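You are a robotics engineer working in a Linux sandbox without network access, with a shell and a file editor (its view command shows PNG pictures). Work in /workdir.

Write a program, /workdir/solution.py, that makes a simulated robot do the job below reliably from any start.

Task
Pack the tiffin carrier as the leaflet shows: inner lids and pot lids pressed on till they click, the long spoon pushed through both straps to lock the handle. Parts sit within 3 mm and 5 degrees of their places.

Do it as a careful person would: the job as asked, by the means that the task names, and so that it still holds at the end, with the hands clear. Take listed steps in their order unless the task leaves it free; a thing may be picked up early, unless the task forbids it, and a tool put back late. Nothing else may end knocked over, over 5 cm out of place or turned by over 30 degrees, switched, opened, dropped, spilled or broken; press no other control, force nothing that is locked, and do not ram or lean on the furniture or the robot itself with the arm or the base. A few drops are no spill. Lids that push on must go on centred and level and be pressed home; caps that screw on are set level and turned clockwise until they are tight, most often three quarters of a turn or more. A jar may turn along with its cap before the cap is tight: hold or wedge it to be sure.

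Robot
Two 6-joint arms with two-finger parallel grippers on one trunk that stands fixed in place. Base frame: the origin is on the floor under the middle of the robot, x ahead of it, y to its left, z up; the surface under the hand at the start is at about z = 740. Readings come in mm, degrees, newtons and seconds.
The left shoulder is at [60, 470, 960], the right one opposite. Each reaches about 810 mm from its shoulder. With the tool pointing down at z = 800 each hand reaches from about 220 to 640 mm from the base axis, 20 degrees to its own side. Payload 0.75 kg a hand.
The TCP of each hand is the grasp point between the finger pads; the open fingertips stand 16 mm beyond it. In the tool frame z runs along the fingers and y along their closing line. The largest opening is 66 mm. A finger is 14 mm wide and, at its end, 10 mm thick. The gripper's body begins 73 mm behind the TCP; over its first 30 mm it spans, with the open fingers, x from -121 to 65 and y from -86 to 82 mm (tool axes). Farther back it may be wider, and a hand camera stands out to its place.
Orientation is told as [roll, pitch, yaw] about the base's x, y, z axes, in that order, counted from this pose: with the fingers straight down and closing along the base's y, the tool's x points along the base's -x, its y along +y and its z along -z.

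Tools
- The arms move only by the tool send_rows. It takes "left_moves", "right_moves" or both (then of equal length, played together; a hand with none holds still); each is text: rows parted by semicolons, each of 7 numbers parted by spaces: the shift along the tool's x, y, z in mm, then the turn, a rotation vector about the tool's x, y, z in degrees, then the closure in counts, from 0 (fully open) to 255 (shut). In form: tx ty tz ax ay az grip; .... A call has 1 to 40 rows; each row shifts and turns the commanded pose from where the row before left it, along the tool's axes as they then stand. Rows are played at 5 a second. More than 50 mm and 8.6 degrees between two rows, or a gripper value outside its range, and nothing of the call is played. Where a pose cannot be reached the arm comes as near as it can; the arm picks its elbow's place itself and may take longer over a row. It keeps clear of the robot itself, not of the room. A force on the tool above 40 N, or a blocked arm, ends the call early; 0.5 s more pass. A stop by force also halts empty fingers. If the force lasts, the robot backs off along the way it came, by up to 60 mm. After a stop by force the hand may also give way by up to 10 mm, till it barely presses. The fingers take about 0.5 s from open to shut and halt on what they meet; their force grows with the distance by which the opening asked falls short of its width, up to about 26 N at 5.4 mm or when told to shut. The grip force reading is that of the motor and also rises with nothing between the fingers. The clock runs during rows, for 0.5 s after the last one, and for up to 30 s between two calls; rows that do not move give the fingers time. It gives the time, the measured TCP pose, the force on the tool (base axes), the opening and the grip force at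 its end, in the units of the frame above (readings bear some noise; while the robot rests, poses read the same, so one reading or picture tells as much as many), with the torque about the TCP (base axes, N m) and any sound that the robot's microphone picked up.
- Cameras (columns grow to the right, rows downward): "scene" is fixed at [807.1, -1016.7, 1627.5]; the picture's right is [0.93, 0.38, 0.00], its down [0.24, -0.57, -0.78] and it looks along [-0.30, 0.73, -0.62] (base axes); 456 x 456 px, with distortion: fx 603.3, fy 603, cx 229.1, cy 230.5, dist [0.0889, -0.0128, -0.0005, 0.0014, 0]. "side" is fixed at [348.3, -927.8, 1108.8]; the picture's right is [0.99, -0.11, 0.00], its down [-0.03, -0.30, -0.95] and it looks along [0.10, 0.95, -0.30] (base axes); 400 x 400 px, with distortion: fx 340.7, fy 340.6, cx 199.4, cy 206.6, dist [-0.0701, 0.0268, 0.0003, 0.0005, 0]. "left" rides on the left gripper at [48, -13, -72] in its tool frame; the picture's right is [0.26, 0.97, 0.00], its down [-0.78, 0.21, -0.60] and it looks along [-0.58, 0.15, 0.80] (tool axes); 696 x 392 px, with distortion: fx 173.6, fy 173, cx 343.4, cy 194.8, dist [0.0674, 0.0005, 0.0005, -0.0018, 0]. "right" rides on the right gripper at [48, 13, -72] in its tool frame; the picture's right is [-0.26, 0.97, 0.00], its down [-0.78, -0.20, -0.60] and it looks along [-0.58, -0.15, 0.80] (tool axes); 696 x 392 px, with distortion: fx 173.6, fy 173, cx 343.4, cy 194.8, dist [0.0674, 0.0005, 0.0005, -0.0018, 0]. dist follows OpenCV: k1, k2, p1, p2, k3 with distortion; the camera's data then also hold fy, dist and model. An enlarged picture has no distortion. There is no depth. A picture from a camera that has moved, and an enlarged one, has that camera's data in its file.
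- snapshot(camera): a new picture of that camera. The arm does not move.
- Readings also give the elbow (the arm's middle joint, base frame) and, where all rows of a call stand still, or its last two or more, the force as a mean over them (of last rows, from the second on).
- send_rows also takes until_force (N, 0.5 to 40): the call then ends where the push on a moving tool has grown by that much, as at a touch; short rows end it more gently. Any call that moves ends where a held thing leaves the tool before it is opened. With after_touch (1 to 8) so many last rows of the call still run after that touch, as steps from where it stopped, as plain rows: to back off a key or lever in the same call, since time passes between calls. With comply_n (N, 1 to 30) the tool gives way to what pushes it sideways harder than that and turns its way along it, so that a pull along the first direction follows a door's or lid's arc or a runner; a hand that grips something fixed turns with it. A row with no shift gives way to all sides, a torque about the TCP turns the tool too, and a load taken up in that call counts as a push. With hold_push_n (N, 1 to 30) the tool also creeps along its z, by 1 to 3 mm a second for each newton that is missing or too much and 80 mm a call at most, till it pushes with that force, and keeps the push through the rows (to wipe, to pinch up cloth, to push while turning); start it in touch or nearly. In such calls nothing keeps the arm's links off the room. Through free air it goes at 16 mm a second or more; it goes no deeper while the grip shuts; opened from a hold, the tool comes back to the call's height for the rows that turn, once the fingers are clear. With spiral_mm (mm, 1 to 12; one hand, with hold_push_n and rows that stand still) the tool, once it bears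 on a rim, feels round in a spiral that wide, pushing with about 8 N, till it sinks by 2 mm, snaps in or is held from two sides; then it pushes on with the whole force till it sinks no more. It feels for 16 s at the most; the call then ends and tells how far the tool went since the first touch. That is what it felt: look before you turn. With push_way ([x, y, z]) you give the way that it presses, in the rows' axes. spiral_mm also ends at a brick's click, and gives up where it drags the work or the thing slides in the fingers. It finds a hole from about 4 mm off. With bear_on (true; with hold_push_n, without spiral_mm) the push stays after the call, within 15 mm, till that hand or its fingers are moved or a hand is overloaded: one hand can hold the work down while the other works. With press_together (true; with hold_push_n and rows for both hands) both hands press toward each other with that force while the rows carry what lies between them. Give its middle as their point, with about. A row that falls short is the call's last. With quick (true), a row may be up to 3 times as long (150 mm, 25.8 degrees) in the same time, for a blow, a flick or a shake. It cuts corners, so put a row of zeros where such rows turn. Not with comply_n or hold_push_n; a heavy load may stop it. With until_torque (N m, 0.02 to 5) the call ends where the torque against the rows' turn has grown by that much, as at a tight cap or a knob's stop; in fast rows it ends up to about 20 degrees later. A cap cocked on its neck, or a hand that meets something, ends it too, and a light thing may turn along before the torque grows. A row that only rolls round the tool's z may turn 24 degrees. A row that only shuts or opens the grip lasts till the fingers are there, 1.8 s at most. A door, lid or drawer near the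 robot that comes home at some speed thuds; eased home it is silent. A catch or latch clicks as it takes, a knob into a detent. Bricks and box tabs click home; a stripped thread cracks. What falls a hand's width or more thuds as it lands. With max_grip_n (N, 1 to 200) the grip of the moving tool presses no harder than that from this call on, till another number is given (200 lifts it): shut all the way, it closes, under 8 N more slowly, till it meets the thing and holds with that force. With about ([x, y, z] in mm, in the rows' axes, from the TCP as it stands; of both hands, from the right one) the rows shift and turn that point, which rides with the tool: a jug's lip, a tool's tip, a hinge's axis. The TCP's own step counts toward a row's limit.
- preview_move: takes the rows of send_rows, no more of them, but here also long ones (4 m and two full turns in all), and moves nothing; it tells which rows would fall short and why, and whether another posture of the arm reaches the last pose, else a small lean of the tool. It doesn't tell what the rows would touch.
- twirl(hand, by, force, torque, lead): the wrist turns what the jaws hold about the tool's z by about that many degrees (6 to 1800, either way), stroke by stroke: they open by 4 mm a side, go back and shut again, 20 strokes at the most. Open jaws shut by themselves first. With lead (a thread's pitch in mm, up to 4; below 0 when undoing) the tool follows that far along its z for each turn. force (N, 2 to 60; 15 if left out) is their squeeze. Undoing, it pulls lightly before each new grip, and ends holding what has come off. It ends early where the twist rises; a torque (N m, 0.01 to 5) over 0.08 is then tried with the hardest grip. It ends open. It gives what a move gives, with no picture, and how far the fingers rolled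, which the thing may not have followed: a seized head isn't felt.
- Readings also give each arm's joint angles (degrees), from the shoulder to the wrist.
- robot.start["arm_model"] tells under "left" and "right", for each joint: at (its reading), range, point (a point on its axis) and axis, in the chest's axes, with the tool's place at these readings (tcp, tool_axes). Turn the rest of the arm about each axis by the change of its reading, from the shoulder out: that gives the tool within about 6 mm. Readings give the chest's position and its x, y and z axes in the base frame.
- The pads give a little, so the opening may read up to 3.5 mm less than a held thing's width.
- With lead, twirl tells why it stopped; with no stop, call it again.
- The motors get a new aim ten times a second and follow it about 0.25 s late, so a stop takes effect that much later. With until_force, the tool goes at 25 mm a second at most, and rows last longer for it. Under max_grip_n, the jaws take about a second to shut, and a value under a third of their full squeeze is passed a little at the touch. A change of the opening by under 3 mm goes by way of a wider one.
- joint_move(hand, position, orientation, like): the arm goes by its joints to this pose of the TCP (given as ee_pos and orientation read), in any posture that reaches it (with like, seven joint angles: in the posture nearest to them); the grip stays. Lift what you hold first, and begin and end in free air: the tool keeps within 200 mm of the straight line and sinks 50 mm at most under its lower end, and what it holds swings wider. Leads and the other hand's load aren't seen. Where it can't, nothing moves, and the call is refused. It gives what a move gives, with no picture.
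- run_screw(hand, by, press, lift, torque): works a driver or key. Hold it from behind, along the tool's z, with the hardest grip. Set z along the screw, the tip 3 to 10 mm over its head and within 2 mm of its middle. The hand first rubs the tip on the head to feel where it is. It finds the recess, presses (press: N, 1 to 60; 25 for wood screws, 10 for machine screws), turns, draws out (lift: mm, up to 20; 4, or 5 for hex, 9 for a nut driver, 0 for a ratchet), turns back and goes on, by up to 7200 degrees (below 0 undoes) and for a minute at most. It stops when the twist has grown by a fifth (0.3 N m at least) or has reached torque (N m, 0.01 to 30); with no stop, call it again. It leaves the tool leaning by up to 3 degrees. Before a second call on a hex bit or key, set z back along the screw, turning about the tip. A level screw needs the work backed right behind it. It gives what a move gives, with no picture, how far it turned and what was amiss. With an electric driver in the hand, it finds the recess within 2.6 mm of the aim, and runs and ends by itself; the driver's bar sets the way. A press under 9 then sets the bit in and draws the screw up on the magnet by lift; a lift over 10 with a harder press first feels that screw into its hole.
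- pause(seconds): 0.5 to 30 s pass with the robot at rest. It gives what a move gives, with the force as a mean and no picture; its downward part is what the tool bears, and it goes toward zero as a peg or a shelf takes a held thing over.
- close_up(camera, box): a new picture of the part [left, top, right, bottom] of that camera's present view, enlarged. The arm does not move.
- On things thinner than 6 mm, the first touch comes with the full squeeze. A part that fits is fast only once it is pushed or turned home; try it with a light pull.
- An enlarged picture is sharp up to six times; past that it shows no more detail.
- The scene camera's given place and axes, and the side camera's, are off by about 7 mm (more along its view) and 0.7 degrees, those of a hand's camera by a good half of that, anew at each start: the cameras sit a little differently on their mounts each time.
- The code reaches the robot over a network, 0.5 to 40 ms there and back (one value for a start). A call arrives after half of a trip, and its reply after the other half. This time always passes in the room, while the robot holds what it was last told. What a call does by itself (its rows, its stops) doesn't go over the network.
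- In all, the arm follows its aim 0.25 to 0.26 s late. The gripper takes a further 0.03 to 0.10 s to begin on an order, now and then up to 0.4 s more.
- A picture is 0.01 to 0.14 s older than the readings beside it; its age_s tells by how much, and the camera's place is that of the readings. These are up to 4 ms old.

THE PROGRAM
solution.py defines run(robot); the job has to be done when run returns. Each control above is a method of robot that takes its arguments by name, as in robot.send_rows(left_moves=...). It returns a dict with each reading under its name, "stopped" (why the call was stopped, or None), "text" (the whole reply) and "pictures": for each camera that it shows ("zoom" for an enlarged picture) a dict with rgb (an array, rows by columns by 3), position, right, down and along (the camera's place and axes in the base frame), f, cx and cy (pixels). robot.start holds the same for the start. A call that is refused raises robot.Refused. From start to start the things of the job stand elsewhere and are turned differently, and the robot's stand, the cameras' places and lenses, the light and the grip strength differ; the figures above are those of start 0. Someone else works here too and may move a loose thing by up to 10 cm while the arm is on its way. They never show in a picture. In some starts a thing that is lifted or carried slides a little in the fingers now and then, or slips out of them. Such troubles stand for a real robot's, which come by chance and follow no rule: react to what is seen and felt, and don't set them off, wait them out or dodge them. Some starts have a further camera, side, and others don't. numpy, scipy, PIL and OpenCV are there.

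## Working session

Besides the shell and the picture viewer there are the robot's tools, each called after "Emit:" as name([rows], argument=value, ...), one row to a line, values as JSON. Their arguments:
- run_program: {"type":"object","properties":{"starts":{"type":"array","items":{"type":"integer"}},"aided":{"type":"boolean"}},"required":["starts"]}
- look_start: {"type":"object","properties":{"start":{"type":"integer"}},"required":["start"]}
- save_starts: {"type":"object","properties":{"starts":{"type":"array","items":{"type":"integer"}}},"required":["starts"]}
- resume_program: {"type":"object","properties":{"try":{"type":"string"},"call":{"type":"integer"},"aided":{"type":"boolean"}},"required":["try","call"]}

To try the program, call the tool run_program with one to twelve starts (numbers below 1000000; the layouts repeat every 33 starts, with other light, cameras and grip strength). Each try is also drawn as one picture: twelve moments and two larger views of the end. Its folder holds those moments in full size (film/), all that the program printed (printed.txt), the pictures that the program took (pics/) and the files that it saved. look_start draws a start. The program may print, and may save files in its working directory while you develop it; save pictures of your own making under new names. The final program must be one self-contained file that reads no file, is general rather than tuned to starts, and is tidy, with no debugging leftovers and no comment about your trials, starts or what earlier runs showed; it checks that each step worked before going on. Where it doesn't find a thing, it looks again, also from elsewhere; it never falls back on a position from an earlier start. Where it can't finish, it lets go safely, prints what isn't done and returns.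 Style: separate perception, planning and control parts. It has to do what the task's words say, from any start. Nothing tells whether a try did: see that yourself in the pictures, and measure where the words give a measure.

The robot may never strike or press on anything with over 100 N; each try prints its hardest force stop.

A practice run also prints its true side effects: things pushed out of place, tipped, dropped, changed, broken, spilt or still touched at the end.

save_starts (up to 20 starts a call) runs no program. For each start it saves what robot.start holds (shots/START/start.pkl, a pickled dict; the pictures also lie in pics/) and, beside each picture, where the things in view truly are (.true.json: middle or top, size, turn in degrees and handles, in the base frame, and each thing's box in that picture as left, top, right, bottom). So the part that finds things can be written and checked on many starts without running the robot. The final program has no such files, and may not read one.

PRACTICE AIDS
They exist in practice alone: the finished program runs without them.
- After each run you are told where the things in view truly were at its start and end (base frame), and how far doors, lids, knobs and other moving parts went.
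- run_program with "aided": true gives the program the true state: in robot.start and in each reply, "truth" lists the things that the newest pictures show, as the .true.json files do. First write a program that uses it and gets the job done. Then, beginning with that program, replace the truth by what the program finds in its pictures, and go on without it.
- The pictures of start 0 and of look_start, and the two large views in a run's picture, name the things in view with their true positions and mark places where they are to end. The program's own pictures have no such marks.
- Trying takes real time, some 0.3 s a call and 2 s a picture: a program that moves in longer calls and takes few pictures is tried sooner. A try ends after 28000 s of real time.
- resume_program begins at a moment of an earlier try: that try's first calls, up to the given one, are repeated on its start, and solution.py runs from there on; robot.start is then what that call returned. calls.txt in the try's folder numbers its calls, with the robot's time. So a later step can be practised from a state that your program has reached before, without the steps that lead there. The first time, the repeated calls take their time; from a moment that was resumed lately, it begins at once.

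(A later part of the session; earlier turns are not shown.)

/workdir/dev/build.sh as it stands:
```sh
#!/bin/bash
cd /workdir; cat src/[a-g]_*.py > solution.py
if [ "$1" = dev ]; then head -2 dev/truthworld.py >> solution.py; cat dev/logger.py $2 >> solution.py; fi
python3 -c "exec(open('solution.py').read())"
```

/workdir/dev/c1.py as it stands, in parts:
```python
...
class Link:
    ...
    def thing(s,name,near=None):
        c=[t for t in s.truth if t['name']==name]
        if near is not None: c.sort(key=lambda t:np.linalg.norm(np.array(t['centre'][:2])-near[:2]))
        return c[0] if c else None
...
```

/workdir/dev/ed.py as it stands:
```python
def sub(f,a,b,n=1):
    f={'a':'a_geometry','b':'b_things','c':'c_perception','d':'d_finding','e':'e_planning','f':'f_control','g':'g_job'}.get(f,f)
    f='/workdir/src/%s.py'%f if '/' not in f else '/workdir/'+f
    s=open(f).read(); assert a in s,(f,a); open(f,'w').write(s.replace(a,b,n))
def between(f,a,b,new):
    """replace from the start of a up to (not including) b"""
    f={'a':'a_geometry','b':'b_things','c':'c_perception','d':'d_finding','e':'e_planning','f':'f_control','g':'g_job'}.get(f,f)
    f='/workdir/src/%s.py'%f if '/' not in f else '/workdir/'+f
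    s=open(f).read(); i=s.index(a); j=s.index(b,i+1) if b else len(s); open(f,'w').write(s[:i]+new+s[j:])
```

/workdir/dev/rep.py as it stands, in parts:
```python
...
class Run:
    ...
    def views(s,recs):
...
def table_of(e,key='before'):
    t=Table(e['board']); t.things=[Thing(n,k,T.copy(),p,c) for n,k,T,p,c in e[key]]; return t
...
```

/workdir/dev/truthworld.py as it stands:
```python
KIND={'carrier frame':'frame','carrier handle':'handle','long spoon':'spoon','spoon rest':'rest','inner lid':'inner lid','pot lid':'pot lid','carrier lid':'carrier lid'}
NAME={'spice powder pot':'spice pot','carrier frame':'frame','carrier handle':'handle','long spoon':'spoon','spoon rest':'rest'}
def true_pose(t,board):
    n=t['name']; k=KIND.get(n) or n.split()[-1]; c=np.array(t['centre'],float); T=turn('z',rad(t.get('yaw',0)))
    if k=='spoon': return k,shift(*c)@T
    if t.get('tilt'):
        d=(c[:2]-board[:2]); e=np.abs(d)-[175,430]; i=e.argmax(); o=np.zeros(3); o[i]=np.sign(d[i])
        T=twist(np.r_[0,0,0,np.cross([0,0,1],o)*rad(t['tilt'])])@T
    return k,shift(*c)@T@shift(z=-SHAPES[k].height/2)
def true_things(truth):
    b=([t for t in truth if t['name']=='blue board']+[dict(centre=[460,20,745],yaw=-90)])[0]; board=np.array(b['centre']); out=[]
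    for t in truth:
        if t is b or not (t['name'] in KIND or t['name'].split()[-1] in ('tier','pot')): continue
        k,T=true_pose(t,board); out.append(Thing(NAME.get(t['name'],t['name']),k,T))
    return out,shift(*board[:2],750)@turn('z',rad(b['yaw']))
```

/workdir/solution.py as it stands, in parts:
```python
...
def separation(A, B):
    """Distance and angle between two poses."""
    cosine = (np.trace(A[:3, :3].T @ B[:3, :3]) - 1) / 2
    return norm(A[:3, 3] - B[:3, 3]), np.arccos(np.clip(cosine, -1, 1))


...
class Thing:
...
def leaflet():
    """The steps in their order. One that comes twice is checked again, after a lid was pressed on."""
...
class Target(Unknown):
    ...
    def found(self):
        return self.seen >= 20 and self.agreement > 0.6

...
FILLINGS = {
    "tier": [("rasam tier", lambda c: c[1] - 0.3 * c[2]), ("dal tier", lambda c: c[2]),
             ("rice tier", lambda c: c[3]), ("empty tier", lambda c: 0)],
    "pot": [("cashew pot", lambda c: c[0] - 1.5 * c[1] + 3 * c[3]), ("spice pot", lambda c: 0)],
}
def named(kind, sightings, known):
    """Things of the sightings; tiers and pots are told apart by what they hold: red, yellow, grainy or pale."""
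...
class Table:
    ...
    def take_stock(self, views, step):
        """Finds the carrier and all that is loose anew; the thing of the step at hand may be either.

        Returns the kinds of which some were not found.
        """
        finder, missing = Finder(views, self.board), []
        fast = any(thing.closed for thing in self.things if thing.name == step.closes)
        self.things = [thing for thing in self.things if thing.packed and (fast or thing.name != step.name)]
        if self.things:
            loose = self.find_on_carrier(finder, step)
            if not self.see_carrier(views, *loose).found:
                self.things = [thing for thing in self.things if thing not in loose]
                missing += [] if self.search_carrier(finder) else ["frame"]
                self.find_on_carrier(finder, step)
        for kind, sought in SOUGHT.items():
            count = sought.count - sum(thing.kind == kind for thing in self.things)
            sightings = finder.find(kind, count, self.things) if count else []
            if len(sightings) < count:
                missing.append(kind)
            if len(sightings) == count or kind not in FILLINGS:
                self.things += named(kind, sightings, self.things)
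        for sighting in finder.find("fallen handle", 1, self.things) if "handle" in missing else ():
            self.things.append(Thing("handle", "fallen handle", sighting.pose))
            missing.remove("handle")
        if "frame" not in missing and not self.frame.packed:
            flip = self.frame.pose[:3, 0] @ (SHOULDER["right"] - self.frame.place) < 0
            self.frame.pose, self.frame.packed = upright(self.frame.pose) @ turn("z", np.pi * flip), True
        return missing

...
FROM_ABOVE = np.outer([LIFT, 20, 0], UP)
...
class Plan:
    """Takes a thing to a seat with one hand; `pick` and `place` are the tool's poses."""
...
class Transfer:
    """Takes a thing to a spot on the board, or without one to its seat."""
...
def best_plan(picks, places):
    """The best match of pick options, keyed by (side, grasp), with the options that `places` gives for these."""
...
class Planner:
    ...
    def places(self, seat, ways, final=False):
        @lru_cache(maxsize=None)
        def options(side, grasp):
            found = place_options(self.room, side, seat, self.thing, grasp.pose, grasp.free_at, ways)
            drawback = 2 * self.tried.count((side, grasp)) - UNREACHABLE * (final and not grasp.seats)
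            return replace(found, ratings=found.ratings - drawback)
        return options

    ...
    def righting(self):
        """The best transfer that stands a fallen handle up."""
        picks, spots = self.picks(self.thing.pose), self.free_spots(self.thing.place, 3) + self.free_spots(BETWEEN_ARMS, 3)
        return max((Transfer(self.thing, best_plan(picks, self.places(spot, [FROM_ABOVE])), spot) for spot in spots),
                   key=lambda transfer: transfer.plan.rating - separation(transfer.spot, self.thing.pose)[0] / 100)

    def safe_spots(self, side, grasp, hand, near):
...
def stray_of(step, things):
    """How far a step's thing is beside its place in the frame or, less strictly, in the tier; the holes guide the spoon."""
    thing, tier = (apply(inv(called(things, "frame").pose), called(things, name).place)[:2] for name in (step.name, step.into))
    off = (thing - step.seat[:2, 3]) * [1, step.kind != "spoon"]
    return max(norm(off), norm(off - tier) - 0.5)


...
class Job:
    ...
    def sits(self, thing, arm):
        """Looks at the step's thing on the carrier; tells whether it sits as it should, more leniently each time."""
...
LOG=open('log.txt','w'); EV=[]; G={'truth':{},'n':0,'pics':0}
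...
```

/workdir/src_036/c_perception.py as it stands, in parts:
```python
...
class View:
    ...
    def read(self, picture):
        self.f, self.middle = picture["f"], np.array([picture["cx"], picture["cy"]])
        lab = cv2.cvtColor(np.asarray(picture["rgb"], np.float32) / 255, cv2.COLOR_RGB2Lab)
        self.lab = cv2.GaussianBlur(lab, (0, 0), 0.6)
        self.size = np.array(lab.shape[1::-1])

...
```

```bash
cd /workdir; for s in 231 247 252; do echo "## $s"; awk '/pick handle/{p=1} /pick spoon/{p=0} p' runs/037_start$s/log.txt | grep -E "pick|put down|MISHAP|lifted|grasp|missing" | cut -c1-130; done; echo; awk '/pick spoon/{p=1} p' runs/037_start252/log.txt | grep -E "pick|SHORT|MISHAP|missing" | cut -c1-230; cat > /tmp/s5.py <<'EOF'
exec(open('/workdir/dev/rep.py').read())
for s in (239,247,252,256,242,263):
    r=Run('037_start%d'%s)
    for n,e in r.stock:
        tr={x['name']:x for v in e['views'] for x in r.pics[v['index']]['truth'] or []}
        print(s,n,e['step'],[(k,tr[k]['centre'],tr[k].get('tilt')) for k in tr if tr[k].get('tilt',0)>5 and 'pot' not in k and k!='dal tier'])
EOF
OMP_NUM_THREADS=1 python3 /tmp/s5.py | awk '!s[$1 $3 $4 $5 $6 $7 $8 $9]++' | cut -c1-260
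```

```text
## 231
[162 361] == pick handle right rating 27 tilt 36 heading -79>101 
[174 407]    grasp: seen-survey (0.6 -0.5 -0.3) tool err (0.3 -0.9 1.4) width 14.6 269/75 523/77
[177 410]    lifted hand(1.7 -0.1 0.7)(-0.1 -0.6 -0.2) lean 0.5/1 w 14.6 143/90
[179 415]    MISHAP dropped on purpose 
[284 657] survey missing ['tier'] board (463.3 16.5) l(0.5 -0.6 0.2 -2.8 -1.5 -1.4)(-2.7 2.9 2.0) r(-0.3 -0.3 0.7 -0.6 0.2 -3.5)(4
[284 657] == pick handle right rating 22 tilt 19 heading 90>30 
[295 699]    grasp: seen-survey (-0.4 0.9 -0.2) tool err (-1.8 -2.0 -1.5) width 14.6 1685/77 3398/76 2798/77 253/84 466/81
[298 702]    lifted hand(-0.3 0.2 0.1)(-4.0 -0.7 0.0) lean 0.7/98 w 14.6 172/88
[298 702]    put down at (359.0 -132.5 773.3)
[307 715] == pick handle right rating 28 tilt 41 heading 46>106 
[318 731]    grasp: seen-survey (1.3 1.5 -0.2) tool err (-2.8 -0.1 0.6) width 14.9 171/89 280/76 519/70
[321 734]    lifted hand(1.2 -0.7 1.3)(0.1 0.3 0.3) lean 0.8/0 w 14.9 125/92
[321 734]    put down at (534.7 -132.8 750.0)
## 247
[162 363] == pick handle right rating 27 tilt 36 heading -78>101 
[174 409]    grasp: seen-survey (0.6 -1.0 -0.3) tool err (-0.4 0.3 0.5) width 14.7 270/75 514/79
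[177 412]    lifted hand(0.7 -0.5 -0.1)(0.5 -0.7 -0.4) lean 0.9/0 w 14.7 134/87
[179 418]    MISHAP dropped on purpose 
[284 660] survey missing ['tier', 'spoon'] board (458.4 20.4) l(-0.1 -0.1 -0.2 0.6 1.0 5.2)(-2.2 -1.3 1.0) r(-0.2 -0.1 0.1 0.7 0.7
[284 660] == pick handle right rating 24 tilt 19 heading 90>30 
[295 703]    grasp: seen-survey (0.9 0.8 -0.3) tool err (-0.1 -0.8 -2.6) width 14.8 1620/88 3345/86 2760/84 244/88 462/80
[298 705]    lifted hand(0.4 0.5 0.9)(2.6 -0.1 0.1) lean 6.6/104 w 14.8 171/96
[298 705]    put down at (355.7 -119.6 773.3)
[307 719] == pick handle right rating 28 tilt 41 heading 46>106 
[318 736]    grasp: seen-survey (0.0 0.3 -0.1) tool err (0.4 -0.5 0.6) width 15.0 171/91 254/83 485/78
[321 739]    lifted hand(1.1 -0.4 1.0)(0.3 -0.5 -0.3) lean 0.7/0 w 15.0 124/83
[321 739]    put down at (521.5 -128.3 750.0)
[330 751]    MISHAP the spoon was not found 122/88
## 252
[162 356] == pick handle right rating 28 tilt 30 heading 90>89 
[174 398]    grasp: seen-survey (-0.5 0.3 0.3) tool err (-1.0 -1.6 -0.1) width 14.9 261/81 499/83
[177 400]    lifted hand(-0.6 -1.4 0.4)(-0.2 0.8 -0.1) lean 0.5/0 w 14.9 159/86
[179 406]    MISHAP dropped on purpose 
[284 639] survey missing ['tier'] board (461.0 -33.9) l(0.8 -0.2 0.3 -3.7 -0.6 -1.8)(1.0 0.7 -0.0) r(0.3 0.4 -0.7 -2.2 0.6 1.5)(7.
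[284 639] == pick handle right rating 28 tilt 31 heading -87>94 
[295 684]    grasp: seen-survey (-0.9 -0.1 0.2) tool err (-0.5 -0.0 1.1) width 14.8 1715/85 3555/84 3040/84 259/90 505/87
[298 687]    lifted hand(0.1 -1.3 -1.0)(-2.2 -0.3 -0.1) lean 0.5/0 w 14.8 149/89
[298 687]    put down at (416.4 -192.3 750.0)

[307 698] == pick spoon right rating 9 tilt 48 heading 90>90 
[312 711]    !! SHORT , approached as far as the arm can: row 3 (row 3: the arm would meet the robot's body; short by 3.0 mm and 0.0 degrees)
[312 711]    MISHAP the right hand doesn't get where it was sent 150/89 76/71
[313 711]    !! SHORT , approached as far as the arm can: row 1 (row 1: the arm would meet the robot's body; short by 8.0 mm and 1.0 degrees)
[313 711]    MISHAP the right hand doesn't get where it was sent 
[417 944] survey missing ['tier'] board (461.0 -33.9) l(0.8 -0.2 0.3 -3.7 -0.6 -1.8)(1.0 0.7 -0.0) r(0.3 0.4 -0.7 -2.2 0.6 1.5)(7.8 3.2 -10.6)
[417 944] == pick spoon right rating 20 tilt 34 heading 90>90 
[424 984]    MISHAP stopped in row 4 (right hand): the force on the tool passed its limit at 42 N (the readings are from after the stop); the commanded pose is now the measured one 1750/84 3617/83 3077/83 89/85 234/82 q (68.8 27.9
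[529 1212] survey missing ['tier'] board (461.0 -33.9) l(0.8 -0.2 0.3 -3.7 -0.6 -1.8)(1.0 0.7 -0.0) r(0.3 0.4 -0.7 -2.2 0.6 1.5)(7.8 3.2 -10.6)
[529 1212] == pick spoon right rating 32 tilt 1 heading 90>90 
239 36 rasam tier [('long spoon', [312.0, -72.0, 768.0], 11)]
239 94 rasam tier [('rasam tier', [236.0, -62.0, 766.0], 15), ('long spoon', [312.0, -72.0, 768.0], 11)]
247 36 rasam tier [('long spoon', [312.0, 28.0, 768.0], 11)]
247 94 rasam tier [('rasam tier', [236.0, 4.0, 785.0], 23), ('long spoon', [318.0, 39.0, 769.0], 101)]
247 128 rasam tier [('rasam tier', [236.0, 4.0, 784.0], 22), ('long spoon', [318.0, 39.0, 769.0], 101)]
247 162 rasam tier [('rasam tier', [236.0, 5.0, 784.0], 22), ('long spoon', [318.0, 39.0, 769.0], 101)]
247 216 handle [('rasam tier', [236.0, 5.0, 784.0], 22), ('carrier handle', [328.0, -279.0, 763.0], 97), ('long spoon', [318.0, 39.0, 769.0], 101)]
247 250 handle [('rasam tier', [236.0, 6.0, 784.0], 22), ('carrier handle', [328.0, -279.0, 763.0], 97), ('long spoon', [318.0, 39.0, 769.0], 101)]
252 36 empty tier [('rasam tier', [652.0, 300.0, 775.0], 9), ('long spoon', [312.0, -22.0, 768.0], 11)]
252 216 handle [('rasam tier', [652.0, 300.0, 775.0], 9), ('empty tier', [238.0, -39.0, 766.0], 16), ('long spoon', [314.0, -22.0, 769.0], 124)]
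252 349 spoon [('rasam tier', [652.0, 300.0, 775.0], 9), ('empty tier', [237.0, -41.0, 766.0], 14), ('long spoon', [314.0, -22.0, 769.0], 124)]
256 36 rasam tier [('long spoon', [312.0, 28.0, 768.0], 11)]
256 145 rasam tier [('rasam tier', [293.0, 15.0, 784.0], 22), ('long spoon', [339.0, 23.0, 768.0], 56)]
256 267 handle [('rasam tier', [293.0, 15.0, 784.0], 22), ('carrier handle', [308.0, -297.0, 763.0], 97), ('long spoon', [339.0, 23.0, 768.0], 56)]
242 36 carrier lid [('rasam tier', [640.0, 387.0, 776.0], 11), ('long spoon', [312.0, 78.0, 768.0], 11)]
242 173 handle [('rasam tier', [640.0, 387.0, 776.0], 11), ('carrier handle', [328.0, -231.0, 763.0], 97), ('long spoon', [312.0, 78.0, 768.0], 11)]
263 36 carrier lid [('long spoon', [312.0, 78.0, 768.0], 11)]
263 173 handle [('carrier handle', [305.0, -277.0, 763.0], 98), ('long spoon', [312.0, 78.0, 768.0], 11)]
```

```bash
cd /workdir; cat > /tmp/e3.py <<'EOF'
exec(open('/workdir/dev/ed.py').read())
sub('e','''        return max((Transfer(self.thing, best_plan(picks, self.places(spot, [FROM_ABOVE])), spot) for spot in spots),
                   key=lambda transfer: transfer.plan.rating - separation(transfer.spot, self.thing.pose)[0] / 100)
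''','''        transfers = [Transfer(self.thing, best_plan(picks, self.places(spot, [FROM_ABOVE])), spot) for spot in spots]
        return max(transfers, key=lambda transfer: transfer.plan.rating - separation(transfer.spot, self.thing.pose)[0] / 100,
                   default=Transfer(self.thing, Plan()))
''')
sub('d','''            if len(sightings) == count or kind not in FILLINGS:
                self.things += named(kind, sightings, self.things)
''','''            if len(sightings) == count or kind not in FILLINGS:
                self.things += named(kind, sightings, self.things)
            else:
                self.things += [Thing("nameless", kind, sighting.pose) for sighting in sightings]
''')
sub('d','''        Returns the kinds of which some were not found.
''','''        Returns the kinds of which some were not found. Tiers and pots get their names only when all are there.
''')
EOF
python3 /tmp/e3.py; dev/build.sh; cat > /tmp/s6.py <<'EOF'
exec(open('/workdir/dev/rep.py').read())
class A:
    side='right'
    def __init__(s,vs): s.vs=list(vs)
    def look(s,p=None): return s.vs.pop(0)
for name,k in (('036_start210',-1),('036_start203',-1),('036_start225',-1),('036_start205',-1)):
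    r=Run(name); n,e=r.round[k]; t=table_of(e); vs=r.views(e['views']); th=t.things[e['thing']]
    j=Job.__new__(Job); j.table=t; j.watch=lambda v,x:vs[2:]; j.steps=leaflet()[-1:]; j.hold=None; j.reseated=0; j.travel=lambda *a:None
    print(name,j.sits(th,A(vs[:2])),round(stray_of(j.step,t.things),2),(inv(j.seat)@th.pose)[:3,3])
EOF
OMP_NUM_THREADS=1 python3 /tmp/s6.py; python3 -m pyflakes solution.py 2>&1 | head; grep -n "def thread" -A18 solution.py; awk 'length>135' solution.py | wc -l; tail -3 solution.py | cut -c1-100
```

```text
036_start210 False 5.02 [-5.  -2.1  0. ]
036_start203 True 0.39 [-0.4  1.   0. ]
036_start225 True 0.53 [-0.5 -0.6  0. ]
036_start205 True 0.97 [-1.  -0.1  0. ]
python3.13: No module named pyflakes
2383:    def thread(self, place, way):
2384-        """Pushes the spoon through the straps, aiming anew before each hole. One that hangs in the near hole is raised first."""
2385-        arm, back = self.hold.arm, unit(way[0])
2386-        hole, bowl = apply(self.table.frame.pose, [STRAP_AT, 0, STRAP_HOLE]), apply(self.hold.pose, [SPOON_BOWL, 0, 0])
2387-        if self.hold.thing.shape.lean(inv(self.seat) @ self.hold.pose) > rad(6):
2388-            arm.move(shift(*back * (norm(bowl - hole) + STRAP_AT - SPOON_HOME - SPOON_BOWL)) @ place, speed=4)
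2389-        self.way_out[arm.side] = [shift(*way[0]) @ place]
2390-        for strap in (STRAP_AT, -STRAP_AT):
2391-            if (arm.pose - place)[:3, 3] @ back > strap - SPOON_HOME - SPOON_TIP - 6:
2392-                place = self.pierce(place, back, strap)
2393-        place = shift(*SPOON_CREEP * back - UP) @ place
2394-        arm.glide(place, back, (5, 3))
2395-        for distance in (1.5, 0.5, 0, -0.7, -1.4, -2):
2396-            if (arm.pose - place)[:3, 3] @ back > 0.6:
2397-                arm.glide(place, back, [distance])
2398-        self.way_out[arm.side] = [shift(z=60) @ place]
2399-
2400-    def pierce(self, place, back, strap):
2401-        """Passes the spoon's tip through the hole of the strap that stands so far from the frame's middle.
2
    except Exception as mishap:
        print(mishap)
    print("Not packed: " + ", ".join(dict.fromkeys(step.name for step in job.steps)) if job.steps el
```

```bash
cd /workdir; cp -r src src_038; grep -c "LOG\|pickle" solution.py
```

```text
0
```

Emit:
run_program(starts=[364,365,367,368,372,374,377,382,385,386,390,391])

```text
start 364: the program ran to its end; ended at 1200 s after 849 calls; force stops 0; side effects: none; picture: runs/038_start364/film.png
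truly, at the start (base frame, mm): carrier frame middle [465.0, 120.0, 875.0], turned -90.0 degrees; rice tier middle [600.0, -40.0, 777.0], turned -90.0 degrees; dal tier middle [707.0, 269.0, 774.0], turned 146.0 degrees; rasam tier middle [616.0, 428.0, 777.0], turned 4.0 degrees; empty tier middle [450.0, -40.0, 777.0], turned -90.0 degrees; spice powder pot middle [660.0, -156.0, 762.0], turned -57.0 degrees; cashew pot middle [580.0, -249.0, 762.0], turned -155.0 degrees; carrier lid middle [598.0, 110.0, 764.0], turned -91.0 degrees; carrier handle middle [385.0, -180.0, 777.0], turned -90.0 degrees; long spoon middle [362.0, 128.0, 768.0], turned -90.0 degrees; inner lid middle [450.0, 280.0, 758.0], turned -90.0 degrees; inner lid middle [384.0, 482.0, 758.0], turned 104.0 degrees; pot lid middle [496.0, -295.0, 760.0], turned -144.0 degrees; pot lid middle [475.0, -155.0, 760.0], turned -90.0 degrees; spoon rest middle [362.0, 145.0, 760.0], turned -90.0 degrees; blue board middle [510.0, 120.0, 745.0], turned -90.0 degrees
truly, at the end (base frame, mm): carrier frame middle [465.0, 120.0, 875.0], turned -90.0 degrees; rice tier middle [465.0, 120.0, 781.0], turned -126.0 degrees; dal tier middle [465.0, 121.0, 830.0], turned 178.0 degrees; rasam tier middle [465.0, 120.0, 879.0], turned -36.0 degrees; empty tier middle [465.0, 120.0, 928.0], turned -79.0 degrees; spice powder pot middle [464.0, 147.0, 918.0], turned 10.0 degrees; cashew pot middle [465.0, 94.0, 918.0], turned -93.0 degrees; carrier lid middle [464.0, 120.0, 964.0], turned -14.0 degrees; carrier handle middle [465.0, 119.0, 1005.0], turned -90.0 degrees; long spoon middle [465.0, 97.0, 983.0], turned -90.0 degrees; inner lid middle [465.0, 121.0, 843.0], turned 23.0 degrees; inner lid middle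 [465.0, 120.0, 892.0], turned 55.0 degrees; pot lid middle [464.0, 147.0, 937.0], turned -42.0 degrees; pot lid middle [465.0, 94.0, 937.0], turned -69.0 degrees
The carrier is packed.

start 365: the program ran to its end; ended at 1327 s after 928 calls; force stops 0; side effects: none; picture: runs/038_start365/film.png
truly, at the start (base frame, mm): carrier frame middle [460.0, -27.0, 875.0], turned -90.0 degrees; rice tier middle [594.0, -188.0, 777.0], turned -90.0 degrees; dal tier middle [596.0, 132.0, 777.0], turned -90.0 degrees; rasam tier middle [620.0, 280.0, 777.0], turned 78.0 degrees; empty tier middle [463.0, -162.0, 777.0], turned -89.0 degrees; spice powder pot middle [623.0, -296.0, 762.0], turned 79.0 degrees; cashew pot middle [603.0, -436.0, 762.0], turned -148.0 degrees; carrier lid middle [615.0, -28.0, 764.0], turned -90.0 degrees; carrier handle middle [337.0, -209.0, 777.0], turned 105.0 degrees; long spoon middle [357.0, -19.0, 768.0], turned -90.0 degrees; inner lid middle [446.0, 133.0, 758.0], turned -90.0 degrees; inner lid middle [446.0, 283.0, 758.0], turned -90.0 degrees; pot lid middle [434.0, -436.0, 760.0], turned -127.0 degrees; pot lid middle [485.0, -289.0, 760.0], turned 8.0 degrees; spoon rest middle [357.0, -2.0, 760.0], turned -90.0 degrees; blue board middle [505.0, -28.0, 745.0], turned -90.0 degrees
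truly, at the end (base frame, mm): carrier frame middle [462.0, -27.0, 875.0], turned -89.0 degrees; rice tier middle [461.0, -27.0, 781.0], turned -29.0 degrees; dal tier middle [461.0, -26.0, 830.0], turned -109.0 degrees; rasam tier middle [460.0, -26.0, 879.0], turned 42.0 degrees; empty tier middle [461.0, -26.0, 928.0], turned -87.0 degrees; spice powder pot middle [461.0, 1.0, 918.0], turned 88.0 degrees; cashew pot middle [462.0, -52.0, 918.0], turned -105.0 degrees; carrier lid middle [461.0, -26.0, 964.0], turned -142.0 degrees; carrier handle middle [462.0, -26.0, 1005.0], turned 91.0 degrees; long spoon middle [461.0, -49.0, 983.0], turned -89.0 degrees; inner lid middle [461.0, -26.0, 843.0], turned -99.0 degrees; inner lid middle [460.0, -26.0, 892.0], turned -138.0 degrees; pot lid middle [461.0, 1.0, 937.0], turned -125.0 degrees; pot lid middle [462.0, -52.0, 937.0], turned 22.0 degrees; orange t-shirt middle [439.0, 562.0, 778.0]
rasam tier: stopped in row 9 (left hand): the held thing left the tool; the commanded pose is now the measured one
The carrier is packed.

start 367: the program ran to its end; ended at 1263 s after 888 calls; force stops 0; side effects: none; picture: runs/038_start367/film.png
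truly, at the start (base frame, mm): carrier frame middle [465.0, 120.0, 875.0], turned -90.0 degrees; rice tier middle [600.0, -40.0, 777.0], turned -90.0 degrees; dal tier middle [668.0, 287.0, 777.0], turned -135.0 degrees; rasam tier middle [630.0, 453.0, 777.0], turned -96.0 degrees; empty tier middle [459.0, -20.0, 777.0], turned -96.0 degrees; spice powder pot middle [345.0, -44.0, 762.0], turned 86.0 degrees; cashew pot middle [553.0, -270.0, 762.0], turned -12.0 degrees; carrier lid middle [620.0, 120.0, 764.0], turned -90.0 degrees; carrier handle middle [385.0, -180.0, 777.0], turned -90.0 degrees; long spoon middle [362.0, 128.0, 768.0], turned -90.0 degrees; inner lid middle [450.0, 280.0, 758.0], turned -90.0 degrees; inner lid middle [479.0, 455.0, 758.0], turned -81.0 degrees; pot lid middle [466.0, -302.0, 760.0], turned 10.0 degrees; pot lid middle [475.0, -155.0, 760.0], turned -90.0 degrees; spoon rest middle [362.0, 145.0, 760.0], turned -90.0 degrees; blue board middle [510.0, 120.0, 745.0], turned -90.0 degrees
truly, at the end (base frame, mm): carrier frame middle [465.0, 120.0, 875.0], turned -90.0 degrees; rice tier middle [466.0, 120.0, 781.0], turned -127.0 degrees; dal tier middle [465.0, 119.0, 830.0], turned -157.0 degrees; rasam tier middle [465.0, 120.0, 879.0], turned -136.0 degrees; empty tier middle [465.0, 120.0, 928.0], turned -95.0 degrees; spice powder pot middle [465.0, 147.0, 918.0], turned 105.0 degrees; cashew pot middle [465.0, 93.0, 918.0], turned 11.0 degrees; carrier lid middle [466.0, 121.0, 964.0], turned -30.0 degrees; carrier handle middle [466.0, 120.0, 1005.0], turned -91.0 degrees; long spoon middle [464.0, 98.0, 983.0], turned -90.0 degrees; inner lid middle [465.0, 119.0, 843.0], turned -90.0 degrees; inner lid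 middle [465.0, 120.0, 892.0], turned -120.0 degrees; pot lid middle [465.0, 147.0, 937.0], turned 112.0 degrees; pot lid middle [465.0, 93.0, 937.0], turned -68.0 degrees
The carrier is packed.

start 368: the program ran to its end; ended at 1390 s after 1005 calls; force stops 0; side effects: none; picture: runs/038_start368/film.png
truly, at the start (base frame, mm): carrier frame middle [465.0, 70.0, 875.0], turned -90.0 degrees; rice tier middle [600.0, -90.0, 777.0], turned -90.0 degrees; dal tier middle [716.0, 264.0, 773.0], turned 59.0 degrees; rasam tier middle [587.0, 442.0, 777.0], turned -80.0 degrees; empty tier middle [450.0, -90.0, 777.0], turned -90.0 degrees; spice powder pot middle [534.0, -276.0, 762.0], turned -139.0 degrees; cashew pot middle [533.0, -369.0, 759.0], turned 38.0 degrees; carrier lid middle [620.0, 70.0, 764.0], turned -90.0 degrees; carrier handle middle [385.0, -230.0, 777.0], turned -90.0 degrees; long spoon middle [362.0, 78.0, 768.0], turned -90.0 degrees; inner lid middle [450.0, 230.0, 758.0], turned -90.0 degrees; inner lid middle [359.0, 410.0, 758.0], turned 69.0 degrees; pot lid middle [629.0, -346.0, 760.0], turned -163.0 degrees; pot lid middle [475.0, -205.0, 760.0], turned -90.0 degrees; spoon rest middle [362.0, 95.0, 760.0], turned -90.0 degrees; blue board middle [510.0, 70.0, 745.0], turned -90.0 degrees
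truly, at the end (base frame, mm): carrier frame middle [463.0, 71.0, 875.0], turned -90.0 degrees; rice tier middle [463.0, 71.0, 781.0], turned -59.0 degrees; dal tier middle [462.0, 71.0, 830.0], turned 100.0 degrees; rasam tier middle [462.0, 72.0, 879.0], turned -131.0 degrees; empty tier middle [461.0, 73.0, 928.0], turned -80.0 degrees; spice powder pot middle [461.0, 100.0, 918.0], turned -124.0 degrees; cashew pot middle [460.0, 46.0, 918.0], turned 98.0 degrees; carrier lid middle [461.0, 72.0, 964.0], turned -35.0 degrees; carrier handle middle [462.0, 71.0, 1005.0], turned 90.0 degrees; long spoon middle [462.0, 50.0, 983.0], turned -90.0 degrees; inner lid middle [462.0, 71.0, 843.0], turned -110.0 degrees; inner lid middle [462.0, 72.0, 892.0], turned 28.0 degrees; pot lid middle [461.0, 100.0, 937.0], turned -65.0 degrees; pot lid middle [460.0, 46.0, 937.0], turned -109.0 degrees
The carrier is packed.

start 372: the program ran to its end; ended at 1809 s after 1279 calls; force stops 0; side effects: none; picture: runs/038_start372/film.png
truly, at the start (base frame, mm): carrier frame middle [465.0, 70.0, 875.0], turned -90.0 degrees; rice tier middle [600.0, -90.0, 777.0], turned -90.0 degrees; dal tier middle [600.0, 230.0, 777.0], turned -90.0 degrees; rasam tier middle [631.0, 371.0, 777.0], turned -84.0 degrees; empty tier middle [461.0, -75.0, 777.0], turned 175.0 degrees; spice powder pot middle [563.0, -228.0, 762.0], turned -123.0 degrees; cashew pot middle [496.0, -359.0, 762.0], turned -50.0 degrees; carrier lid middle [620.0, 70.0, 764.0], turned -90.0 degrees; carrier handle middle [385.0, -230.0, 777.0], turned -90.0 degrees; long spoon middle [362.0, 78.0, 768.0], turned -90.0 degrees; inner lid middle [450.0, 230.0, 758.0], turned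 -90.0 degrees; inner lid middle [431.0, 373.0, 758.0], turned -167.0 degrees; pot lid middle [582.0, -370.0, 757.0], turned -156.0 degrees; pot lid middle [475.0, -205.0, 760.0], turned -90.0 degrees; spoon rest middle [362.0, 95.0, 760.0], turned -90.0 degrees; blue board middle [510.0, 70.0, 745.0], turned -90.0 degrees
truly, at the end (base frame, mm): carrier frame middle [469.0, 100.0, 875.0], turned -100.0 degrees; rice tier middle [469.0, 99.0, 781.0], turned -62.0 degrees; dal tier middle [469.0, 100.0, 830.0], turned -132.0 degrees; rasam tier middle [469.0, 101.0, 879.0], turned -136.0 degrees; empty tier middle [470.0, 101.0, 928.0], turned 164.0 degrees; spice powder pot middle [475.0, 127.0, 918.0], turned -117.0 degrees; cashew pot middle [465.0, 75.0, 918.0], turned 8.0 degrees; carrier lid middle [469.0, 100.0, 964.0], turned -43.0 degrees; carrier handle middle [469.0, 99.0, 1005.0], turned 80.0 degrees; long spoon middle [467.0, 76.0, 983.0], turned -100.0 degrees; inner lid middle [469.0, 100.0, 843.0], turned -119.0 degrees; inner lid middle [469.0, 101.0, 892.0], turned 154.0 degrees; pot lid middle [475.0, 127.0, 937.0], turned -36.0 degrees; pot lid middle [465.0, 75.0, 937.0], turned -113.0 degrees
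rice tier: the rice tier does not show as it was held
rice tier: stopped in row 7 (right hand): the held thing left the tool; the commanded pose is now the measured one
rasam tier: the rasam tier is not where it was
spoon: the spoon does not show as it was held
The carrier is packed.

start 374: the program ran to its end; ended at 1442 s after 1011 calls; force stops 0; side effects: none; picture: runs/038_start374/film.png
truly, at the start (base frame, mm): carrier frame middle [415.0, 70.0, 875.0], turned -90.0 degrees; rice tier middle [586.0, -98.0, 777.0], turned 2.0 degrees; dal tier middle [609.0, 221.0, 777.0], turned 1.0 degrees; rasam tier middle [640.0, 387.0, 776.0], turned 130.0 degrees; empty tier middle [400.0, -90.0, 777.0], turned -90.0 degrees; spice powder pot middle [515.0, -205.0, 762.0], turned -90.0 degrees; cashew pot middle [529.0, -276.0, 762.0], turned -163.0 degrees; carrier lid middle [570.0, 70.0, 764.0], turned -90.0 degrees; carrier handle middle [335.0, -230.0, 777.0], turned -90.0 degrees; long spoon middle [312.0, 78.0, 768.0], turned -90.0 degrees; inner lid middle [384.0, 274.0, 758.0], turned 59.0 degrees; inner lid middle [331.0, 446.0, 758.0], turned 173.0 degrees; pot lid middle [441.0, -336.0, 760.0], turned -91.0 degrees; pot lid middle [422.0, -216.0, 760.0], turned 15.0 degrees; spoon rest middle [312.0, 95.0, 760.0], turned -90.0 degrees; blue board middle [460.0, 70.0, 745.0], turned -90.0 degrees
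truly, at the end (base frame, mm): carrier frame middle [417.0, 73.0, 875.0], turned -88.0 degrees; rice tier middle [418.0, 72.0, 781.0], turned 34.0 degrees; dal tier middle [418.0, 73.0, 830.0], turned -20.0 degrees; rasam tier middle [417.0, 73.0, 879.0], turned 122.0 degrees; empty tier middle [416.0, 74.0, 928.0], turned -86.0 degrees; spice powder pot middle [415.0, 101.0, 918.0], turned -30.0 degrees; cashew pot middle [418.0, 47.0, 918.0], turned -177.0 degrees; carrier lid middle [417.0, 74.0, 964.0], turned -27.0 degrees; carrier handle middle [417.0, 74.0, 1005.0], turned 92.0 degrees; long spoon middle [419.0, 54.0, 983.0], turned -89.0 degrees; inner lid middle [418.0, 73.0, 843.0], turned 21.0 degrees; inner lid middle [417.0, 73.0, 892.0], turned 136.0 degrees; pot lid middle [415.0, 101.0, 937.0], turned -30.0 degrees; pot lid middle [418.0, 47.0, 937.0], turned -33.0 degrees
empty tier: the empty tier is not where it was
The carrier is packed.

start 377: the program ran to its end; ended at 1250 s after 951 calls; force stops 0; side effects: none; picture: runs/038_start377/film.png
truly, at the start (base frame, mm): carrier frame middle [411.0, -26.0, 875.0], turned -89.0 degrees; rice tier middle [559.0, -194.0, 777.0], turned 101.0 degrees; dal tier middle [639.0, 150.0, 775.0], turned 88.0 degrees; rasam tier middle [532.0, 320.0, 777.0], turned 148.0 degrees; empty tier middle [399.0, -186.0, 777.0], turned -89.0 degrees; spice powder pot middle [516.0, -299.0, 762.0], turned -89.0 degrees; cashew pot middle [585.0, -432.0, 762.0], turned 134.0 degrees; carrier lid middle [566.0, -23.0, 764.0], turned -89.0 degrees; carrier handle middle [310.0, -273.0, 777.0], turned 91.0 degrees; long spoon middle [309.0, -20.0, 768.0], turned -89.0 degrees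; inner lid middle [430.0, 124.0, 758.0], turned 176.0 degrees; inner lid middle [318.0, 289.0, 758.0], turned 68.0 degrees; pot lid middle [493.0, -405.0, 760.0], turned 66.0 degrees; pot lid middle [426.0, -301.0, 760.0], turned -89.0 degrees; spoon rest middle [308.0, -3.0, 760.0], turned -89.0 degrees; blue board middle [456.0, -25.0, 745.0], turned -89.0 degrees
truly, at the end (base frame, mm): carrier frame middle [412.0, -26.0, 875.0], turned -89.0 degrees; rice tier middle [412.0, -25.0, 781.0], turned 124.0 degrees; dal tier middle [411.0, -24.0, 830.0], turned 90.0 degrees; rasam tier middle [411.0, -25.0, 879.0], turned 86.0 degrees; empty tier middle [411.0, -26.0, 928.0], turned -78.0 degrees; spice powder pot middle [411.0, 1.0, 918.0], turned -168.0 degrees; cashew pot middle [412.0, -53.0, 918.0], turned 178.0 degrees; carrier lid middle [411.0, -26.0, 964.0], turned -150.0 degrees; carrier handle middle [412.0, -26.0, 1005.0], turned -88.0 degrees; long spoon middle [412.0, -49.0, 983.0], turned -90.0 degrees; inner lid middle [411.0, -24.0, 843.0], turned 176.0 degrees; inner lid middle [411.0, -25.0, 892.0], turned 6.0 degrees; pot lid middle [411.0, 1.0, 937.0], turned 67.0 degrees; pot lid middle [412.0, -53.0, 937.0], turned -80.0 degrees; orange t-shirt middle [389.0, 562.0, 778.0]
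handle: the handle is not in the fingers
handle: stopped in row 1 (right hand): the held thing left the tool; the commanded pose is now the measured one
The carrier is packed.

start 382: the program ran to its end; ended at 1520 s after 1088 calls; force stops 0; side effects: none; picture: runs/038_start382/film.png
truly, at the start (base frame, mm): carrier frame middle [465.0, 70.0, 875.0], turned -90.0 degrees; rice tier middle [600.0, -90.0, 777.0], turned -90.0 degrees; dal tier middle [647.0, 227.0, 777.0], turned -145.0 degrees; rasam tier middle [616.0, 413.0, 777.0], turned -102.0 degrees; empty tier middle [450.0, -90.0, 777.0], turned -90.0 degrees; spice powder pot middle [579.0, -214.0, 762.0], turned 6.0 degrees; cashew pot middle [650.0, -368.0, 760.0], turned -168.0 degrees; carrier lid middle [620.0, 70.0, 764.0], turned -90.0 degrees; carrier handle middle [342.0, -133.0, 777.0], turned -104.0 degrees; long spoon middle [362.0, 78.0, 768.0], turned -90.0 degrees; inner lid middle [351.0, 256.0, 758.0], turned -171.0 degrees; inner lid middle [405.0, 424.0, 758.0], turned -143.0 degrees; pot lid middle [512.0, -339.0, 760.0], turned 20.0 degrees; pot lid middle [475.0, -205.0, 760.0], turned -90.0 degrees; spoon rest middle [362.0, 95.0, 760.0], turned -90.0 degrees; blue board middle [510.0, 70.0, 745.0], turned -90.0 degrees
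truly, at the end (base frame, mm): carrier frame middle [465.0, 70.0, 875.0], turned -90.0 degrees; rice tier middle [465.0, 69.0, 781.0], turned -78.0 degrees; dal tier middle [465.0, 69.0, 830.0], turned -174.0 degrees; rasam tier middle [464.0, 69.0, 879.0], turned -147.0 degrees; empty tier middle [464.0, 70.0, 928.0], turned -79.0 degrees; spice powder pot middle [465.0, 95.0, 918.0], turned 13.0 degrees; cashew pot middle [464.0, 44.0, 918.0], turned 169.0 degrees; carrier lid middle [464.0, 70.0, 964.0], turned -40.0 degrees; carrier handle middle [466.0, 69.0, 1005.0], turned -90.0 degrees; long spoon middle [466.0, 47.0, 983.0], turned -90.0 degrees; inner lid middle [465.0, 69.0, 843.0], turned 137.0 degrees; inner lid middle [464.0, 69.0, 892.0], turned 171.0 degrees; pot lid middle [465.0, 95.0, 937.0], turned 39.0 degrees; pot lid middle [464.0, 44.0, 937.0], turned -147.0 degrees
dal tier: the dal tier is not where it was
The carrier is packed.

start 385: the program ran to its end; ended at 1659 s after 1145 calls; force stops 0; side effects: none; picture: runs/038_start385/film.png
truly, at the start (base frame, mm): carrier frame middle [422.0, 78.0, 875.0], turned 82.0 degrees; rice tier middle [550.0, -90.0, 777.0], turned -90.0 degrees; dal tier middle [614.0, 201.0, 777.0], turned 1.0 degrees; rasam tier middle [630.0, 351.0, 777.0], turned 97.0 degrees; empty tier middle [400.0, -90.0, 777.0], turned -90.0 degrees; spice powder pot middle [494.0, -224.0, 762.0], turned 13.0 degrees; cashew pot middle [395.0, -315.0, 762.0], turned 163.0 degrees; carrier lid middle [570.0, 70.0, 764.0], turned -90.0 degrees; carrier handle middle [335.0, -230.0, 777.0], turned -90.0 degrees; long spoon middle [312.0, 78.0, 768.0], turned -90.0 degrees; inner lid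 middle [474.0, 335.0, 758.0], turned 83.0 degrees; inner lid middle [318.0, 433.0, 758.0], turned -27.0 degrees; pot lid middle [468.0, -378.0, 755.0], turned -85.0 degrees; pot lid middle [425.0, -205.0, 760.0], turned -90.0 degrees; spoon rest middle [312.0, 95.0, 760.0], turned -90.0 degrees; blue board middle [460.0, 70.0, 745.0], turned -90.0 degrees
truly, at the end (base frame, mm): carrier frame middle [420.0, 76.0, 875.0], turned 82.0 degrees; rice tier middle [420.0, 76.0, 781.0], turned -62.0 degrees; dal tier middle [421.0, 76.0, 830.0], turned -18.0 degrees; rasam tier middle [421.0, 76.0, 879.0], turned 59.0 degrees; empty tier middle [420.0, 77.0, 928.0], turned -82.0 degrees; spice powder pot middle [424.0, 102.0, 918.0], turned 53.0 degrees; cashew pot middle [417.0, 51.0, 918.0], turned 176.0 degrees; carrier lid middle [419.0, 76.0, 964.0], turned -30.0 degrees; carrier handle middle [420.0, 77.0, 1005.0], turned 82.0 degrees; long spoon middle [416.0, 53.0, 983.0], turned -100.0 degrees; inner lid middle [421.0, 76.0, 843.0], turned 24.0 degrees; inner lid middle [421.0, 76.0, 892.0], turned -65.0 degrees; pot lid middle [424.0, 102.0, 937.0], turned 18.0 degrees; pot lid middle [417.0, 51.0, 937.0], turned -124.0 degrees
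rice tier: the rice tier is not where it was
The carrier is packed.

start 386: the program ran to its end; ended at 1517 s after 1151 calls; force stops 0; side effects: none; picture: runs/038_start386/film.png
truly, at the start (base frame, mm): carrier frame middle [426.0, -2.0, 875.0], turned 178.0 degrees; rice tier middle [550.0, -140.0, 777.0], turned -90.0 degrees; dal tier middle [621.0, 207.0, 777.0], turned 178.0 degrees; rasam tier middle [552.0, 377.0, 777.0], turned 61.0 degrees; empty tier middle [400.0, -140.0, 777.0], turned -90.0 degrees; spice powder pot middle [494.0, -253.0, 762.0], turned 85.0 degrees; cashew pot middle [574.0, -388.0, 762.0], turned -24.0 degrees; carrier lid middle [569.0, 44.0, 764.0], turned 82.0 degrees; carrier handle middle [335.0, -280.0, 777.0], turned -90.0 degrees; long spoon middle [312.0, 28.0, 768.0], turned -90.0 degrees; inner lid middle [400.0, 180.0, 758.0], turned -90.0 degrees; inner lid middle [353.0, 361.0, 758.0], turned 176.0 degrees; pot lid middle [474.0, -357.0, 760.0], turned 121.0 degrees; pot lid middle [425.0, -255.0, 760.0], turned -90.0 degrees; spoon rest middle [312.0, 45.0, 760.0], turned -90.0 degrees; blue board middle [460.0, 20.0, 745.0], turned -90.0 degrees
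truly, at the end (base frame, mm): carrier frame middle [425.0, -2.0, 875.0], turned 179.0 degrees; rice tier middle [425.0, -3.0, 781.0], turned -69.0 degrees; dal tier middle [425.0, -3.0, 830.0], turned 169.0 degrees; rasam tier middle [424.0, -4.0, 879.0], turned 32.0 degrees; empty tier middle [424.0, -3.0, 928.0], turned -134.0 degrees; spice powder pot middle [453.0, -2.0, 918.0], turned 89.0 degrees; cashew pot middle [398.0, -2.0, 918.0], turned -1.0 degrees; carrier lid middle [424.0, -2.0, 964.0], turned 71.0 degrees; carrier handle middle [425.0, -2.0, 1005.0], turned 179.0 degrees; long spoon middle [404.0, -3.0, 983.0], turned 179.0 degrees; inner lid middle [425.0, -3.0, 843.0], turned -81.0 degrees; inner lid middle [424.0, -4.0, 892.0], turned -101.0 degrees; pot lid middle [453.0, -2.0, 937.0], turned 113.0 degrees; pot lid middle [398.0, -2.0, 937.0], turned -57.0 degrees; orange t-shirt middle [389.0, 612.0, 778.0]
cashew pot: the cashew pot is not where it was
The carrier is packed.

start 390: the program ran to its end; ended at 1272 s after 872 calls; force stops 0; side effects: none; picture: runs/038_start390/film.png
truly, at the start (base frame, mm): carrier frame middle [415.0, 70.0, 875.0], turned -90.0 degrees; rice tier middle [578.0, -68.0, 777.0], turned 1.0 degrees; dal tier middle [599.0, 225.0, 777.0], turned -25.0 degrees; rasam tier middle [581.0, 404.0, 777.0], turned 82.0 degrees; empty tier middle [415.0, -77.0, 777.0], turned 179.0 degrees; spice powder pot middle [515.0, -205.0, 762.0], turned -90.0 degrees; cashew pot middle [512.0, -302.0, 762.0], turned -132.0 degrees; carrier lid middle [570.0, 70.0, 764.0], turned -90.0 degrees; carrier handle middle [257.0, -201.0, 767.0], turned 88.0 degrees; long spoon middle [312.0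, 78.0, 768.0], turned -90.0 degrees; inner lid middle [400.0, 230.0, 758.0], turned -90.0 degrees; inner lid middle [419.0, 411.0, 758.0], turned 14.0 degrees; pot lid middle [416.0, -291.0, 760.0], turned -30.0 degrees; pot lid middle [425.0, -205.0, 760.0], turned -90.0 degrees; spoon rest middle [312.0, 95.0, 760.0], turned -90.0 degrees; blue board middle [460.0, 70.0, 745.0], turned -90.0 degrees
truly, at the end (base frame, mm): carrier frame middle [415.0, 70.0, 875.0], turned -90.0 degrees; rice tier middle [415.0, 69.0, 781.0], turned -17.0 degrees; dal tier middle [415.0, 69.0, 830.0], turned -55.0 degrees; rasam tier middle [415.0, 69.0, 879.0], turned 33.0 degrees; empty tier middle [414.0, 70.0, 928.0], turned 178.0 degrees; spice powder pot middle [415.0, 97.0, 918.0], turned -43.0 degrees; cashew pot middle [415.0, 43.0, 918.0], turned -159.0 degrees; carrier lid middle [414.0, 69.0, 964.0], turned -29.0 degrees; carrier handle middle [415.0, 69.0, 1005.0], turned 90.0 degrees; long spoon middle [414.0, 48.0, 983.0], turned -91.0 degrees; inner lid middle [415.0, 69.0, 843.0], turned -104.0 degrees; inner lid middle [415.0, 69.0, 892.0], turned -26.0 degrees; pot lid middle [415.0, 97.0, 937.0], turned 62.0 degrees; pot lid middle [415.0, 43.0, 937.0], turned 163.0 degrees
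The carrier is packed.

start 391: the program ran to its end; ended at 1315 s after 893 calls; force stops 0; side effects: none; picture: runs/038_start391/film.png
truly, at the start (base frame, mm): carrier frame middle [465.0, 70.0, 875.0], turned -90.0 degrees; rice tier middle [600.0, -90.0, 777.0], turned -90.0 degrees; dal tier middle [676.0, 273.0, 777.0], turned -32.0 degrees; rasam tier middle [604.0, 436.0, 777.0], turned 4.0 degrees; empty tier middle [450.0, -90.0, 777.0], turned -90.0 degrees; spice powder pot middle [592.0, -202.0, 762.0], turned -128.0 degrees; cashew pot middle [399.0, -356.0, 762.0], turned -139.0 degrees; carrier lid middle [620.0, 70.0, 764.0], turned -90.0 degrees; carrier handle middle [339.0, -187.0, 777.0], turned 97.0 degrees; long spoon middle [362.0, 78.0, 768.0], turned -90.0 degrees; inner lid middle [450.0, 230.0, 758.0], turned -90.0 degrees; inner lid middle [378.0, 433.0, 758.0], turned -104.0 degrees; pot lid middle [532.0, -340.0, 760.0], turned 56.0 degrees; pot lid middle [475.0, -205.0, 760.0], turned -90.0 degrees; spoon rest middle [362.0, 95.0, 760.0], turned -90.0 degrees; blue board middle [510.0, 70.0, 745.0], turned -90.0 degrees
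truly, at the end (base frame, mm): carrier frame middle [467.0, 71.0, 875.0], turned -88.0 degrees; rice tier middle [467.0, 71.0, 781.0], turned -23.0 degrees; dal tier middle [467.0, 71.0, 830.0], turned -55.0 degrees; rasam tier middle [467.0, 71.0, 879.0], turned -33.0 degrees; empty tier middle [466.0, 72.0, 928.0], turned -85.0 degrees; spice powder pot middle [465.0, 98.0, 918.0], turned -57.0 degrees; cashew pot middle [467.0, 46.0, 918.0], turned -65.0 degrees; carrier lid middle [467.0, 72.0, 964.0], turned -30.0 degrees; carrier handle middle [467.0, 72.0, 1005.0], turned 92.0 degrees; long spoon middle [468.0, 50.0, 983.0], turned -89.0 degrees; inner lid middle [467.0, 71.0, 843.0], turned -97.0 degrees; inner lid middle [467.0, 71.0, 892.0], turned -147.0 degrees; pot lid middle [465.0, 98.0, 937.0], turned 159.0 degrees; pot lid middle [467.0, 46.0, 937.0], turned -88.0 degrees
rice tier: stopped in row 10 (right hand): the held thing left the tool; the commanded pose is now the measured one
The carrier is packed.
```

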